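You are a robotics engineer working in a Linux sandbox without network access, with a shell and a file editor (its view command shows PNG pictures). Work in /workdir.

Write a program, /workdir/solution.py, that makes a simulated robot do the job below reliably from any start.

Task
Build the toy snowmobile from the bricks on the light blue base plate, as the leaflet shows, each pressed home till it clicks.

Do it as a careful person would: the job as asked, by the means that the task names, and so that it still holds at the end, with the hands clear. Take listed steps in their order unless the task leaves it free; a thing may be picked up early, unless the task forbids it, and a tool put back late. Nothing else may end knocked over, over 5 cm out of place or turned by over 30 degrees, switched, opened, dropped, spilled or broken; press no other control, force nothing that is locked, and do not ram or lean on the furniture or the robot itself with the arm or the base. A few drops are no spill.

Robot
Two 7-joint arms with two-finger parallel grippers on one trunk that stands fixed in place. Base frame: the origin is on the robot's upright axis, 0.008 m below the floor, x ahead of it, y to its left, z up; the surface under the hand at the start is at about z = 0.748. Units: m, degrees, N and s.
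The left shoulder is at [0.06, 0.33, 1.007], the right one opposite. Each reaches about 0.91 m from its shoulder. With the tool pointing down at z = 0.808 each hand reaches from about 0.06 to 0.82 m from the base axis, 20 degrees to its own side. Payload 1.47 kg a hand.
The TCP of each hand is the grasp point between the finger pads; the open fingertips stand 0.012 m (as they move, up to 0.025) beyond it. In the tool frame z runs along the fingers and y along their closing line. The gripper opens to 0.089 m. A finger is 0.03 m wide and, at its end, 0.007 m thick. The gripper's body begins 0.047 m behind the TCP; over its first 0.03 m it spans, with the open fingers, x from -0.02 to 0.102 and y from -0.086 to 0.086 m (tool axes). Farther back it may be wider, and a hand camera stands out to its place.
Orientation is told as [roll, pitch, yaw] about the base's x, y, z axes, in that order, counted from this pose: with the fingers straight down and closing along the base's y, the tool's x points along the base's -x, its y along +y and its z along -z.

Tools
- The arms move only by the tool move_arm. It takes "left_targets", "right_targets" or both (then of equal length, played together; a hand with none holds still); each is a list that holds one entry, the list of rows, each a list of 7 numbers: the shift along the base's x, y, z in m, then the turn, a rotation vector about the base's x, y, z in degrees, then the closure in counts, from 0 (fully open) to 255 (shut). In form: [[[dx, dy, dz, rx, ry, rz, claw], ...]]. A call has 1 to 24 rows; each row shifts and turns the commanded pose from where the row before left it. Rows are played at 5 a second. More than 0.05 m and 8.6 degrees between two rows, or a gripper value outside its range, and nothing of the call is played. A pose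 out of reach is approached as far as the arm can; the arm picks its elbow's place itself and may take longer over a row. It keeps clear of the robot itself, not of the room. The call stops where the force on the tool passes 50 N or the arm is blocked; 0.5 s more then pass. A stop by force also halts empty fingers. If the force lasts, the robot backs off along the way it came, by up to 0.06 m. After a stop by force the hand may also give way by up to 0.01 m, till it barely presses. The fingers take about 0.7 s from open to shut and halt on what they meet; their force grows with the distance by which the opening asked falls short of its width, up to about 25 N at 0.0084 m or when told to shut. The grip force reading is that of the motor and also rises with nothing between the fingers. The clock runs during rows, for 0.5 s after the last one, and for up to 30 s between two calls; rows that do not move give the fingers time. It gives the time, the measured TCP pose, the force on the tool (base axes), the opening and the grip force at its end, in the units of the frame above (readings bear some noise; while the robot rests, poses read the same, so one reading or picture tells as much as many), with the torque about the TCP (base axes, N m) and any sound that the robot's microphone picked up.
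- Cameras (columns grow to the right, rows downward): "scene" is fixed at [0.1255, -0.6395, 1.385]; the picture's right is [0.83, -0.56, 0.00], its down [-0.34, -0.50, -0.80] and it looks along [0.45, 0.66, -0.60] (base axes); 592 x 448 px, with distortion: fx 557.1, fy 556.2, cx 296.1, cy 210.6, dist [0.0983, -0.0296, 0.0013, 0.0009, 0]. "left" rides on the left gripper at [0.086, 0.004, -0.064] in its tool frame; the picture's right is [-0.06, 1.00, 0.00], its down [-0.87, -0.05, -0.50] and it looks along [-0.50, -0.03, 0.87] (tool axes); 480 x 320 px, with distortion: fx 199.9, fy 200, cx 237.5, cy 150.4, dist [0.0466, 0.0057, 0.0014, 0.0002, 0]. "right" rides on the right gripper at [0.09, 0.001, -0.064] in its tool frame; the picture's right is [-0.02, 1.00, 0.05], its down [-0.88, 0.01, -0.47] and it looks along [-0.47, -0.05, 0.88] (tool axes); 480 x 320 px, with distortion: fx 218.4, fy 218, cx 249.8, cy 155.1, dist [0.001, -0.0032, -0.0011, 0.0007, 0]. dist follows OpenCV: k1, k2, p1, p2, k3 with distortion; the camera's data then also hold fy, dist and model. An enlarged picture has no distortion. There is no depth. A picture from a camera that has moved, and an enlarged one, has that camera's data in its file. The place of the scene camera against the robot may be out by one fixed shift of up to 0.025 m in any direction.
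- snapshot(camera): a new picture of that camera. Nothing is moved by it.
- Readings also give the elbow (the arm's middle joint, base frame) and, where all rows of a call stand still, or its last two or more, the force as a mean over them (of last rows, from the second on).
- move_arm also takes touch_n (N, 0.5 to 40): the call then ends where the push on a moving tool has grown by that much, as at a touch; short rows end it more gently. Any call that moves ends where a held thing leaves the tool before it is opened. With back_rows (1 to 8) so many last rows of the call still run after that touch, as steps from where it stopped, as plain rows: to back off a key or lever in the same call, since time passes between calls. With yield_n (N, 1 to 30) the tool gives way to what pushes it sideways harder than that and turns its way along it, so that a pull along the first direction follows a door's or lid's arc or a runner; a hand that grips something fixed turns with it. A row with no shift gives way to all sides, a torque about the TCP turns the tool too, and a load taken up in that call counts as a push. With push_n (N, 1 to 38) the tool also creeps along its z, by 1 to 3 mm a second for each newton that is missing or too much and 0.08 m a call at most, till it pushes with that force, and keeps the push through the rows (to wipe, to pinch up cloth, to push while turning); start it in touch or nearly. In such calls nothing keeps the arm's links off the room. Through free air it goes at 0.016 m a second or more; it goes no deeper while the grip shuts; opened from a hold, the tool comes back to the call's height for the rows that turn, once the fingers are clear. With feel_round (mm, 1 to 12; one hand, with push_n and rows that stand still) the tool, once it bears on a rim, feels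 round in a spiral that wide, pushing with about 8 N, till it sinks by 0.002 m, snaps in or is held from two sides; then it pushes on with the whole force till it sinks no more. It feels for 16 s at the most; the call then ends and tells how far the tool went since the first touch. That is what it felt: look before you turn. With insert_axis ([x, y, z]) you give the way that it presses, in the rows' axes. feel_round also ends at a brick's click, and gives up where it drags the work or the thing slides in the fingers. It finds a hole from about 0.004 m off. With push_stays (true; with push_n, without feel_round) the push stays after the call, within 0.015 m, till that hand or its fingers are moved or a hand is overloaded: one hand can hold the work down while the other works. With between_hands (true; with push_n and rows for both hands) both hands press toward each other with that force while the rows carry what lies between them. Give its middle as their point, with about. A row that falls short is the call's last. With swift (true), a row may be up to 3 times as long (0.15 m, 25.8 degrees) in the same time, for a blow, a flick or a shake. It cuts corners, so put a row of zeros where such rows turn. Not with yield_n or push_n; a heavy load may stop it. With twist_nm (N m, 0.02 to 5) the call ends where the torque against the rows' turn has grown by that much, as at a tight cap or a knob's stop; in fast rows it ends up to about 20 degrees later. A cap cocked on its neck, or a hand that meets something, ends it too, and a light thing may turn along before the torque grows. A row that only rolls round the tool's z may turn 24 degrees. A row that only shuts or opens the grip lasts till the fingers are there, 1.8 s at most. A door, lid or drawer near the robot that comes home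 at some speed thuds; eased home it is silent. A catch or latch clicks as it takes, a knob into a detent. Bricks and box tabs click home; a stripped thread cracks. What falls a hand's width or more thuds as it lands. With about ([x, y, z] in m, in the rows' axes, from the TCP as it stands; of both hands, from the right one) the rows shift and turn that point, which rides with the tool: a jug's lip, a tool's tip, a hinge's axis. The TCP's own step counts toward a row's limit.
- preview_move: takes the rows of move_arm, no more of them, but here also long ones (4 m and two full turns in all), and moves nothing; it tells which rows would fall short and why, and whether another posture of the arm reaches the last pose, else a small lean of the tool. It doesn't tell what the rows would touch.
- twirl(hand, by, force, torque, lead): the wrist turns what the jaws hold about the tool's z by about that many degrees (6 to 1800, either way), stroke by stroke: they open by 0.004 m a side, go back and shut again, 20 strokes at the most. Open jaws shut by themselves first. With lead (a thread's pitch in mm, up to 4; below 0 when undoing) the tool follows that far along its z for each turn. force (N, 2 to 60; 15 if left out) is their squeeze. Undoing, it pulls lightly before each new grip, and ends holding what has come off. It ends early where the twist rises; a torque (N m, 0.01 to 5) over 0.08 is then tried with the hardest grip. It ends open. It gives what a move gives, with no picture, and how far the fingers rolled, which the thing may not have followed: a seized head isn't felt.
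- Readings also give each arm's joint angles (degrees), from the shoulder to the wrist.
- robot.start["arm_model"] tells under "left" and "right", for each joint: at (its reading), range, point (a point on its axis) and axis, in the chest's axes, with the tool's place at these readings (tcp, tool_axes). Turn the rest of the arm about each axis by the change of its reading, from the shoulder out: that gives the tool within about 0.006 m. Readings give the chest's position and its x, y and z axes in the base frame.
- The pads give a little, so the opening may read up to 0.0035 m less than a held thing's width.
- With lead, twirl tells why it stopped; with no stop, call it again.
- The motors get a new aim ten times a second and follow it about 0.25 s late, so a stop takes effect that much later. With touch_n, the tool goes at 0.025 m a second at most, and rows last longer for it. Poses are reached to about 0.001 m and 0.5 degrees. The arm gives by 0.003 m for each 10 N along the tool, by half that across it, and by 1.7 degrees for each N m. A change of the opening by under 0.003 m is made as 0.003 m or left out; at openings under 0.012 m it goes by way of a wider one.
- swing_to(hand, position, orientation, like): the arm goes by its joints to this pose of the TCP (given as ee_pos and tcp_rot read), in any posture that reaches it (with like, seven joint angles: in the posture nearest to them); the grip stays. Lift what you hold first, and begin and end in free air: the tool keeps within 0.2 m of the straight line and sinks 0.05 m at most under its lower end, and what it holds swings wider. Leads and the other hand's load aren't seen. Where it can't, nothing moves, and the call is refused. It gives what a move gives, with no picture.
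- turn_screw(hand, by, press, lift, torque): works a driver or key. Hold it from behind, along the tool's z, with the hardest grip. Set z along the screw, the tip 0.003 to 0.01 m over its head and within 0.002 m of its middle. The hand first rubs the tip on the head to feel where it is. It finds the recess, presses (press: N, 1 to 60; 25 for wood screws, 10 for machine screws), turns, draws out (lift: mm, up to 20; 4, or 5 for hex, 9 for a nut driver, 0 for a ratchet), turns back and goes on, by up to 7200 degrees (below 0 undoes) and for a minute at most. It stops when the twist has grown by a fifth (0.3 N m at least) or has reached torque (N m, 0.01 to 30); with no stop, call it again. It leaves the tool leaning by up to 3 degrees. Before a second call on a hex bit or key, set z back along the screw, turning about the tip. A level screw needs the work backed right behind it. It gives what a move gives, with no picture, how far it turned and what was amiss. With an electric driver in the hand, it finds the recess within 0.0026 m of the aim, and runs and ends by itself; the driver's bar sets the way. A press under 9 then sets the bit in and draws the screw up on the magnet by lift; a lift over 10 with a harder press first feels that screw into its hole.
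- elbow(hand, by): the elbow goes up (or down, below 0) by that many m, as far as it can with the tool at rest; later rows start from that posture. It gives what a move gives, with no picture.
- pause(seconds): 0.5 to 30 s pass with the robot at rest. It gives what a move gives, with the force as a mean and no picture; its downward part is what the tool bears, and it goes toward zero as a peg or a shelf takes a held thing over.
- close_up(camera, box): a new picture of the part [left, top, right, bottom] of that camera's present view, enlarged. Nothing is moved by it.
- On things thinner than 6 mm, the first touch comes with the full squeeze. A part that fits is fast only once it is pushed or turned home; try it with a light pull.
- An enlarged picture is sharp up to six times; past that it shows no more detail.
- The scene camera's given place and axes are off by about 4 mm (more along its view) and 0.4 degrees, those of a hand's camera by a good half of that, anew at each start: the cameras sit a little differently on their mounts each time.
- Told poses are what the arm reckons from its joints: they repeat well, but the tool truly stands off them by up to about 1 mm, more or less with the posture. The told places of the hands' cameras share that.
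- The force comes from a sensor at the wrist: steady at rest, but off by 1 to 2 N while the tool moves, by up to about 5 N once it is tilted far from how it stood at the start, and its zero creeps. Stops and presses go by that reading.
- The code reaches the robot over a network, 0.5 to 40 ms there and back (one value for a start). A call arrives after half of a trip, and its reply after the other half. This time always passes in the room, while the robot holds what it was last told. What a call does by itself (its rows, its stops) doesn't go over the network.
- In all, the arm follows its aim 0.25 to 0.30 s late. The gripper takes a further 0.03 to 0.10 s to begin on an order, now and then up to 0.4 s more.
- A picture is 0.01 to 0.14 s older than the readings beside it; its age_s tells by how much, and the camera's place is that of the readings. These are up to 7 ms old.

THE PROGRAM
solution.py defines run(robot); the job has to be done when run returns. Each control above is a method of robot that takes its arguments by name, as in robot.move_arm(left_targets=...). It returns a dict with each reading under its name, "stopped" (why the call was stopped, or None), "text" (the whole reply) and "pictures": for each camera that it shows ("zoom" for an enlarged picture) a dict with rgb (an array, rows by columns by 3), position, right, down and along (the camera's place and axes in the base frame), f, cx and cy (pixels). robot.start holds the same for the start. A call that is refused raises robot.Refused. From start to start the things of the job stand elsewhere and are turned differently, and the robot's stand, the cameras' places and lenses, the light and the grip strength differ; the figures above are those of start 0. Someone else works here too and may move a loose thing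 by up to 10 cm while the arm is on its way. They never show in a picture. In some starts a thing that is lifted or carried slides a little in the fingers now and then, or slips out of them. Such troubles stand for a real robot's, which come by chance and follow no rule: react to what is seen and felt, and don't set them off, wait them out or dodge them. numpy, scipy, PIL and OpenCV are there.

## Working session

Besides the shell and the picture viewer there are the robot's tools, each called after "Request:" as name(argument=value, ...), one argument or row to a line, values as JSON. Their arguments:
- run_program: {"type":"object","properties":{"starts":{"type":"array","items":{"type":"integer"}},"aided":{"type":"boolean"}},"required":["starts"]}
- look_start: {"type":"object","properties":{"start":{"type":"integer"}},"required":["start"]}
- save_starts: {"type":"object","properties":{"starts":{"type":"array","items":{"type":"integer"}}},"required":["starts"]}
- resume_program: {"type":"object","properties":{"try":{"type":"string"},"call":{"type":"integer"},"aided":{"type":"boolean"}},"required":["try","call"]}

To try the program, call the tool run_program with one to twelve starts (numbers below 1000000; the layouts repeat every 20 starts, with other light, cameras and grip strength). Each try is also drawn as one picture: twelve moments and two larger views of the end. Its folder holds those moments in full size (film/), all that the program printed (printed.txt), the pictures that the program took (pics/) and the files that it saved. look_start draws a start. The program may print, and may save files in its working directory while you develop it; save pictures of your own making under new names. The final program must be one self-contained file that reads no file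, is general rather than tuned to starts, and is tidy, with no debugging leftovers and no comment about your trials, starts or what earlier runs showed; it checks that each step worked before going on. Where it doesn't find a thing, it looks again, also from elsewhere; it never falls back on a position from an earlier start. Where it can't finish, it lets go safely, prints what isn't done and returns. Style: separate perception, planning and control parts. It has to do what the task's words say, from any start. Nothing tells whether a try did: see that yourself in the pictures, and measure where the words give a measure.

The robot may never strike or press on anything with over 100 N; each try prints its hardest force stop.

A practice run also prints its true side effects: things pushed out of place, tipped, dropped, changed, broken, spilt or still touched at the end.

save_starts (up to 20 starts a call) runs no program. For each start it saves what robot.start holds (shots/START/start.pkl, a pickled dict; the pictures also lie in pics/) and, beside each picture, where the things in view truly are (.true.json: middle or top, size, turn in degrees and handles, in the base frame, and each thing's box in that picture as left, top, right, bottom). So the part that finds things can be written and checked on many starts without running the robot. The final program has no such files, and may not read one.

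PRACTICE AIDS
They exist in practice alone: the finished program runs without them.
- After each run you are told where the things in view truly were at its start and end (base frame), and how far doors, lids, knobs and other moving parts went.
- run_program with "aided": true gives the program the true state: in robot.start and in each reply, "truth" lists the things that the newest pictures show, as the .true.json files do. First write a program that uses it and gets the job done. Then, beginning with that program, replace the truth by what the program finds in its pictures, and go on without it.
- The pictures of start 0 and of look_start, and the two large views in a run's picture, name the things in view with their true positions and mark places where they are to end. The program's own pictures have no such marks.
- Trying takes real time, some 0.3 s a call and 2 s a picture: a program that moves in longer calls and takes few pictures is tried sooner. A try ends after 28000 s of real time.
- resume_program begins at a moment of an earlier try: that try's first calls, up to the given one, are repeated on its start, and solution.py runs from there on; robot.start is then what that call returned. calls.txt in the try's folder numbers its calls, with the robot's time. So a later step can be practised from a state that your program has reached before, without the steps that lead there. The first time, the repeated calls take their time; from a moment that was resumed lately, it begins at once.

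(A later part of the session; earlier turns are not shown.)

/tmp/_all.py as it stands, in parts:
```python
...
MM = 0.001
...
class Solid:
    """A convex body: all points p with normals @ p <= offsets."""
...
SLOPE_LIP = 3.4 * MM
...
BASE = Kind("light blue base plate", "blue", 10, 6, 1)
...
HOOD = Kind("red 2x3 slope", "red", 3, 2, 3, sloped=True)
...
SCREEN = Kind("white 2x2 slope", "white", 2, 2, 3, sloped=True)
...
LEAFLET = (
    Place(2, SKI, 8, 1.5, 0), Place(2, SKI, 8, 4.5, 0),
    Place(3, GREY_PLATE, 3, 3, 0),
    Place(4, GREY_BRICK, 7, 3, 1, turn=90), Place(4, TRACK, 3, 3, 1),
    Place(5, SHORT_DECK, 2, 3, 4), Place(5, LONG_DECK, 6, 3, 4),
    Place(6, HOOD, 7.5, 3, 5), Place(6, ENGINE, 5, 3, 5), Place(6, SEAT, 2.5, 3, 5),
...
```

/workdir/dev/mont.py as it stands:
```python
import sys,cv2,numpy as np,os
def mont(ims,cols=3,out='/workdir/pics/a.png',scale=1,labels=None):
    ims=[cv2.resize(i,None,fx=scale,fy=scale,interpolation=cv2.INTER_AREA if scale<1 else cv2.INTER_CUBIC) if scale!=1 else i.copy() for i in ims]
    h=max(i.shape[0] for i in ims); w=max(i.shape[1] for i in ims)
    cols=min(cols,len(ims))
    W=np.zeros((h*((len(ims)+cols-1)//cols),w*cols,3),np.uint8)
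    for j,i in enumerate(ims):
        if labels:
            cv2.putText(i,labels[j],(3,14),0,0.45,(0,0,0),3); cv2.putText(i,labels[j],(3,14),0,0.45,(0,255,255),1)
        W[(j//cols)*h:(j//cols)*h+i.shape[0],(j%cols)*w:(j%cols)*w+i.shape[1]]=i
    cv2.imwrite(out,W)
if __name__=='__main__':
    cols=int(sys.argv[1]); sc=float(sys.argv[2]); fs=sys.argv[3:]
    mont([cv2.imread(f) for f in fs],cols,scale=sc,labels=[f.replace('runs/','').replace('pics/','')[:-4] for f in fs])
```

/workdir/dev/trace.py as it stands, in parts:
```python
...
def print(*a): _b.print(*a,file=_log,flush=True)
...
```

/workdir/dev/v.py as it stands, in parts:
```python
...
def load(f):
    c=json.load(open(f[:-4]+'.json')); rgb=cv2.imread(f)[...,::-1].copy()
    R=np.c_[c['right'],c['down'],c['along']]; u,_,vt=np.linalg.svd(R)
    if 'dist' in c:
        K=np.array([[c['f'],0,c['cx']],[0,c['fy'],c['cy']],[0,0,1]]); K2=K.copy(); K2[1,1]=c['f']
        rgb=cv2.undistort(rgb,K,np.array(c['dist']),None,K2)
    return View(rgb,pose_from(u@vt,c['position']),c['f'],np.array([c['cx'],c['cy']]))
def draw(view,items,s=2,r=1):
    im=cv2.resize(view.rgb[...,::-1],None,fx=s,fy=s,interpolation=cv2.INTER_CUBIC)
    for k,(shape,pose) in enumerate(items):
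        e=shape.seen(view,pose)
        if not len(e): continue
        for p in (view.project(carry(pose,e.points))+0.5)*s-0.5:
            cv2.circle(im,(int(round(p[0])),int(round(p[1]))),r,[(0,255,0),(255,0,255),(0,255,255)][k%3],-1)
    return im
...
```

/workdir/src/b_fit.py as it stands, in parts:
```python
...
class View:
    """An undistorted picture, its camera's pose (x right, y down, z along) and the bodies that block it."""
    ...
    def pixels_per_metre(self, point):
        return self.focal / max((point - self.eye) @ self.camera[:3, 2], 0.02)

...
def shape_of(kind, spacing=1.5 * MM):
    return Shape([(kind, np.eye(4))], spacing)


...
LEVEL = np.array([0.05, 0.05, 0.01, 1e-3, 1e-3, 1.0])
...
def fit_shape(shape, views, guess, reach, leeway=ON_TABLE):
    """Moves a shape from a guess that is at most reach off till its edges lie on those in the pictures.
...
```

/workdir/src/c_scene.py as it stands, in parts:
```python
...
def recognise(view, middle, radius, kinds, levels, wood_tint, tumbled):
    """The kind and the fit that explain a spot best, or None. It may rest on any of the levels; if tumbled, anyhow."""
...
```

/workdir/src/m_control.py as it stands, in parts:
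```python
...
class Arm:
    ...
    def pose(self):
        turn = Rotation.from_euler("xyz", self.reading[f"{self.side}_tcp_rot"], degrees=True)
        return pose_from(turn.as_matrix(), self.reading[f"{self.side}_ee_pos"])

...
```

View /workdir/pics/leaf.png

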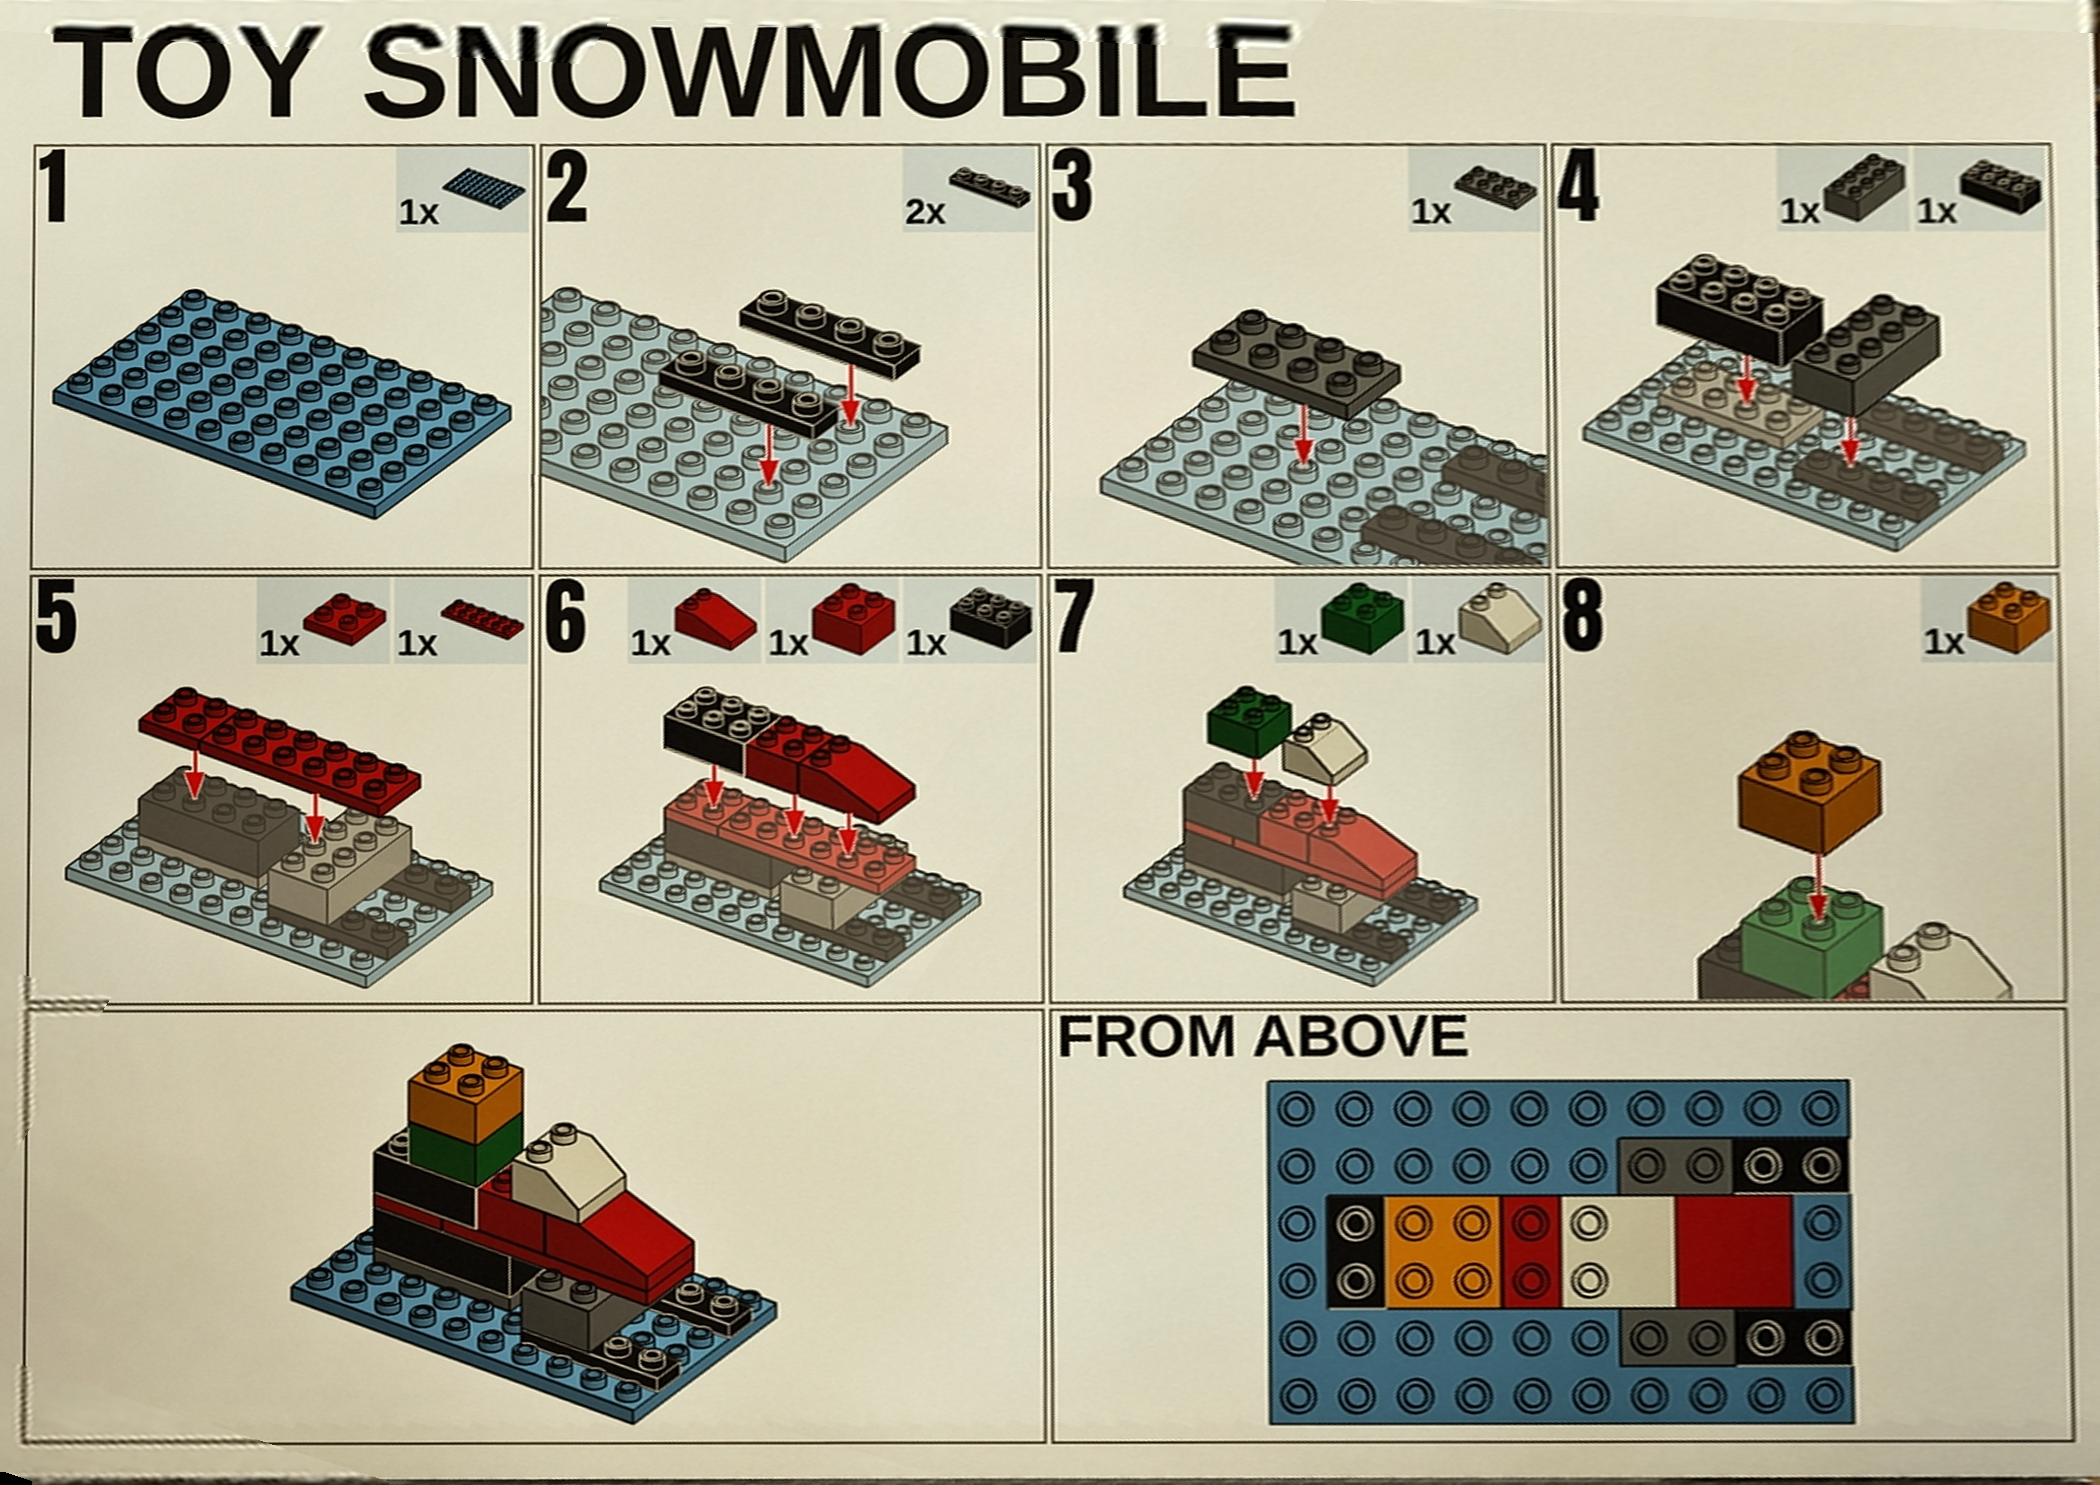

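```bash
cd /workdir && python3 - <<'E'
import json,glob,collections
S=collections.defaultdict(set)
for f in glob.glob('shots/*/pics/*.true.json'):
    d=json.load(open(f))
    for t in (d if isinstance(d,list) else d['things']): S[t['name']].add(str(t.get('size')))
for k,v in S.items(): print(k,len(v),list(v)[:3])
print(t)
E
cat runs/013_start26/printed.txt | head -20; cat runs/013_start26/calls.txt | tail -5
```

```text
light blue base plate 1 ['[0.16, 0.096, 0.011]']
black one-by-four building plate 1 ['[0.064, 0.016, 0.011]']
grey two-by-four building plate 1 ['[0.064, 0.032, 0.011]']
black two-by-four brick 1 ['[0.064, 0.032, 0.023]']
grey two-by-four brick 1 ['[0.064, 0.032, 0.023]']
red two-by-six building plate 1 ['[0.096, 0.032, 0.011]']
red two-by-two building plate 1 ['[0.032, 0.032, 0.011]']
black two-by-three brick 1 ['[0.048, 0.032, 0.023]']
red two-by-two brick 1 ['[0.032, 0.032, 0.023]']
red two-by-three sloped brick 1 ['[0.048, 0.032, 0.023]']
white two-by-two sloped brick 1 ['[0.032, 0.032, 0.023]']
green two-by-two brick 1 ['[0.032, 0.032, 0.023]']
yellow two-by-two brick 1 ['[0.032, 0.032, 0.023]']
leaflet 1 ['[0.42, 0.193, 0.265]']
white peg tub 1 ['[0.112, 0.098, 0.038]']
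yellow peg 1 ['[0.084, 0.021, 0.015]']
{'name': 'leaflet', 'centre': [0.796, 0.032, 0.865], 'size': [0.42, 0.193, 0.265], 'yaw': -82.0, 'tilt': 0, 'foot_top_z': [0.732, 0.997], 'box': [77, 220, 304, 328]}
47 77.5 s close_up
48 77.7 s close_up
49 77.8 s close_up
50 78.0 s close_up
51 78.1 s close_up
```

```bash
cd /workdir && cat >> dev/v.py <<'E'
import pickle
def loadrec(f):
    d=pickle.load(open(f,'rb'))
    v=View(cv2.imdecode(d['png'],1),d['camera'],d['focal'],d['centre'],[Solid(*b) for b in d['blockers']])
    return v,d
ALLK={k.name:k for k in [BASE]+[p.kind for p in LEAFLET]}
E
cat > /tmp/t.py <<'E'
exec(open('/workdir/dev/v.py').read())
ims=[]
for f in ('003','013'):
    v,d=loadrec(f'/workdir/runs/013_start26/rec{f}.pkl')
    k,fit=recognise(v,d['middle'],d['radius'],[ALLK[n] for n in d['kinds']],d['levels'],d['wood'],False)
    print(k.name,fit.support,v.rgb.shape,v.pixels_per_metre(fit.pose[:3,3]))
    ims+=[draw(v,[],1.6),draw(v,[(shape_of(k),fit.pose)],1.6)]
mont(ims,2)
E
python3 /tmp/t.py
```

```text
red 2x3 slope 0.6505466483160371 (320, 480, 3) 3321.1843384932927
white 2x2 slope 0.6539062397680091 (320, 480, 3) 3396.6675038531175
```

View /workdir/pics/a.png

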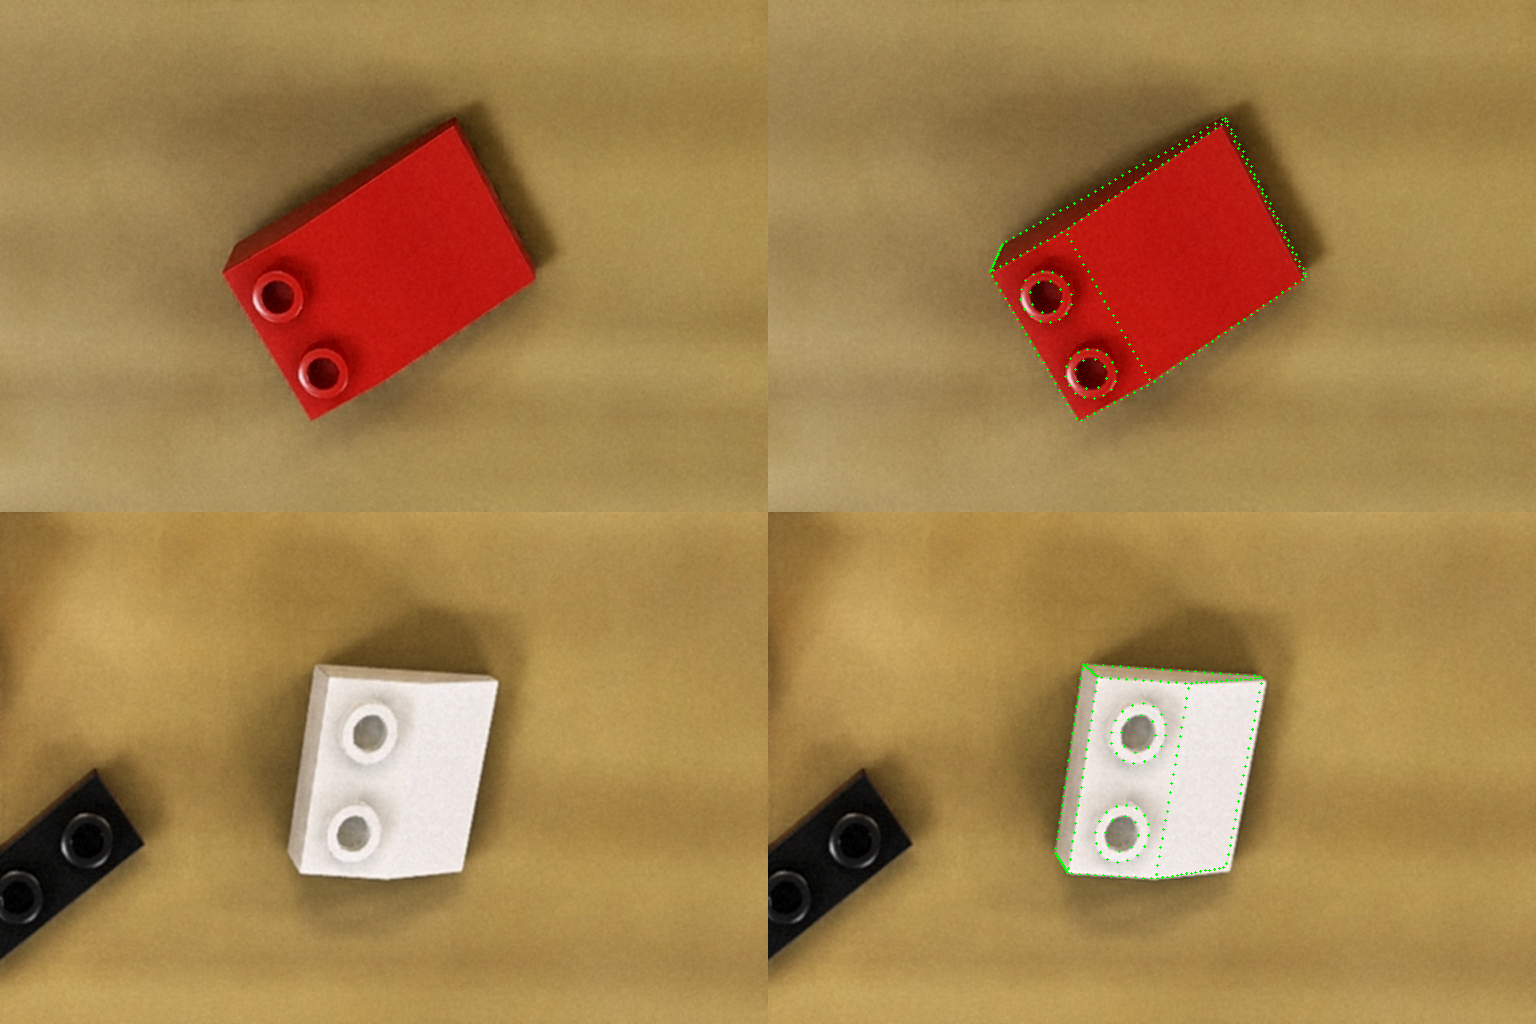

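```bash
cd /workdir && cat > /tmp/t.py <<'E'
exec(open('/workdir/dev/v.py').read())
out=[]
for f in ('003','013'):
    v,d=loadrec(f'/workdir/runs/013_start26/rec{f}.pkl')
    k,fit=recognise(v,d['middle'],d['radius'],[HOOD,SCREEN],d['levels'],d['wood'],False)
    f2=fit_shape(shape_of(k),[v],fit.pose,1*MM,LEVEL)
    out+=[round(fit.support,3),round(f2.support,3),round(f2.pose[2,3]*1000,1)]
print(SLOPE_LIP,out)
E
for l in 3.4 4.2 4.8 5.2 5.6 6.0 6.4 7; do SUB="[[\"SLOPE_LIP = 3.4\",\"SLOPE_LIP = $l\"]]" python3 /tmp/t.py; done
```

```text
0.0034 [np.float64(0.651), np.float64(0.658), np.float64(728.9), np.float64(0.654), np.float64(0.654), np.float64(730.0)]
0.004200000000000001 [np.float64(0.674), np.float64(0.686), np.float64(728.7), np.float64(0.669), np.float64(0.669), np.float64(730.1)]
0.0048 [np.float64(0.69), np.float64(0.712), np.float64(728.5), np.float64(0.692), np.float64(0.692), np.float64(730.2)]
0.005200000000000001 [np.float64(0.696), np.float64(0.73), np.float64(728.5), np.float64(0.713), np.float64(0.712), np.float64(730.3)]
0.0056 [np.float64(0.709), np.float64(0.743), np.float64(728.7), np.float64(0.736), np.float64(0.737), np.float64(730.4)]
0.006 [np.float64(0.719), np.float64(0.75), np.float64(728.8), np.float64(0.765), np.float64(0.769), np.float64(730.6)]
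0.0064 [np.float64(0.733), np.float64(0.76), np.float64(728.9), np.float64(0.789), np.float64(0.79), np.float64(730.7)]
0.007 [np.float64(0.741), np.float64(0.754), np.float64(729.2), np.float64(0.801), np.float64(0.804), np.float64(730.1)]
```

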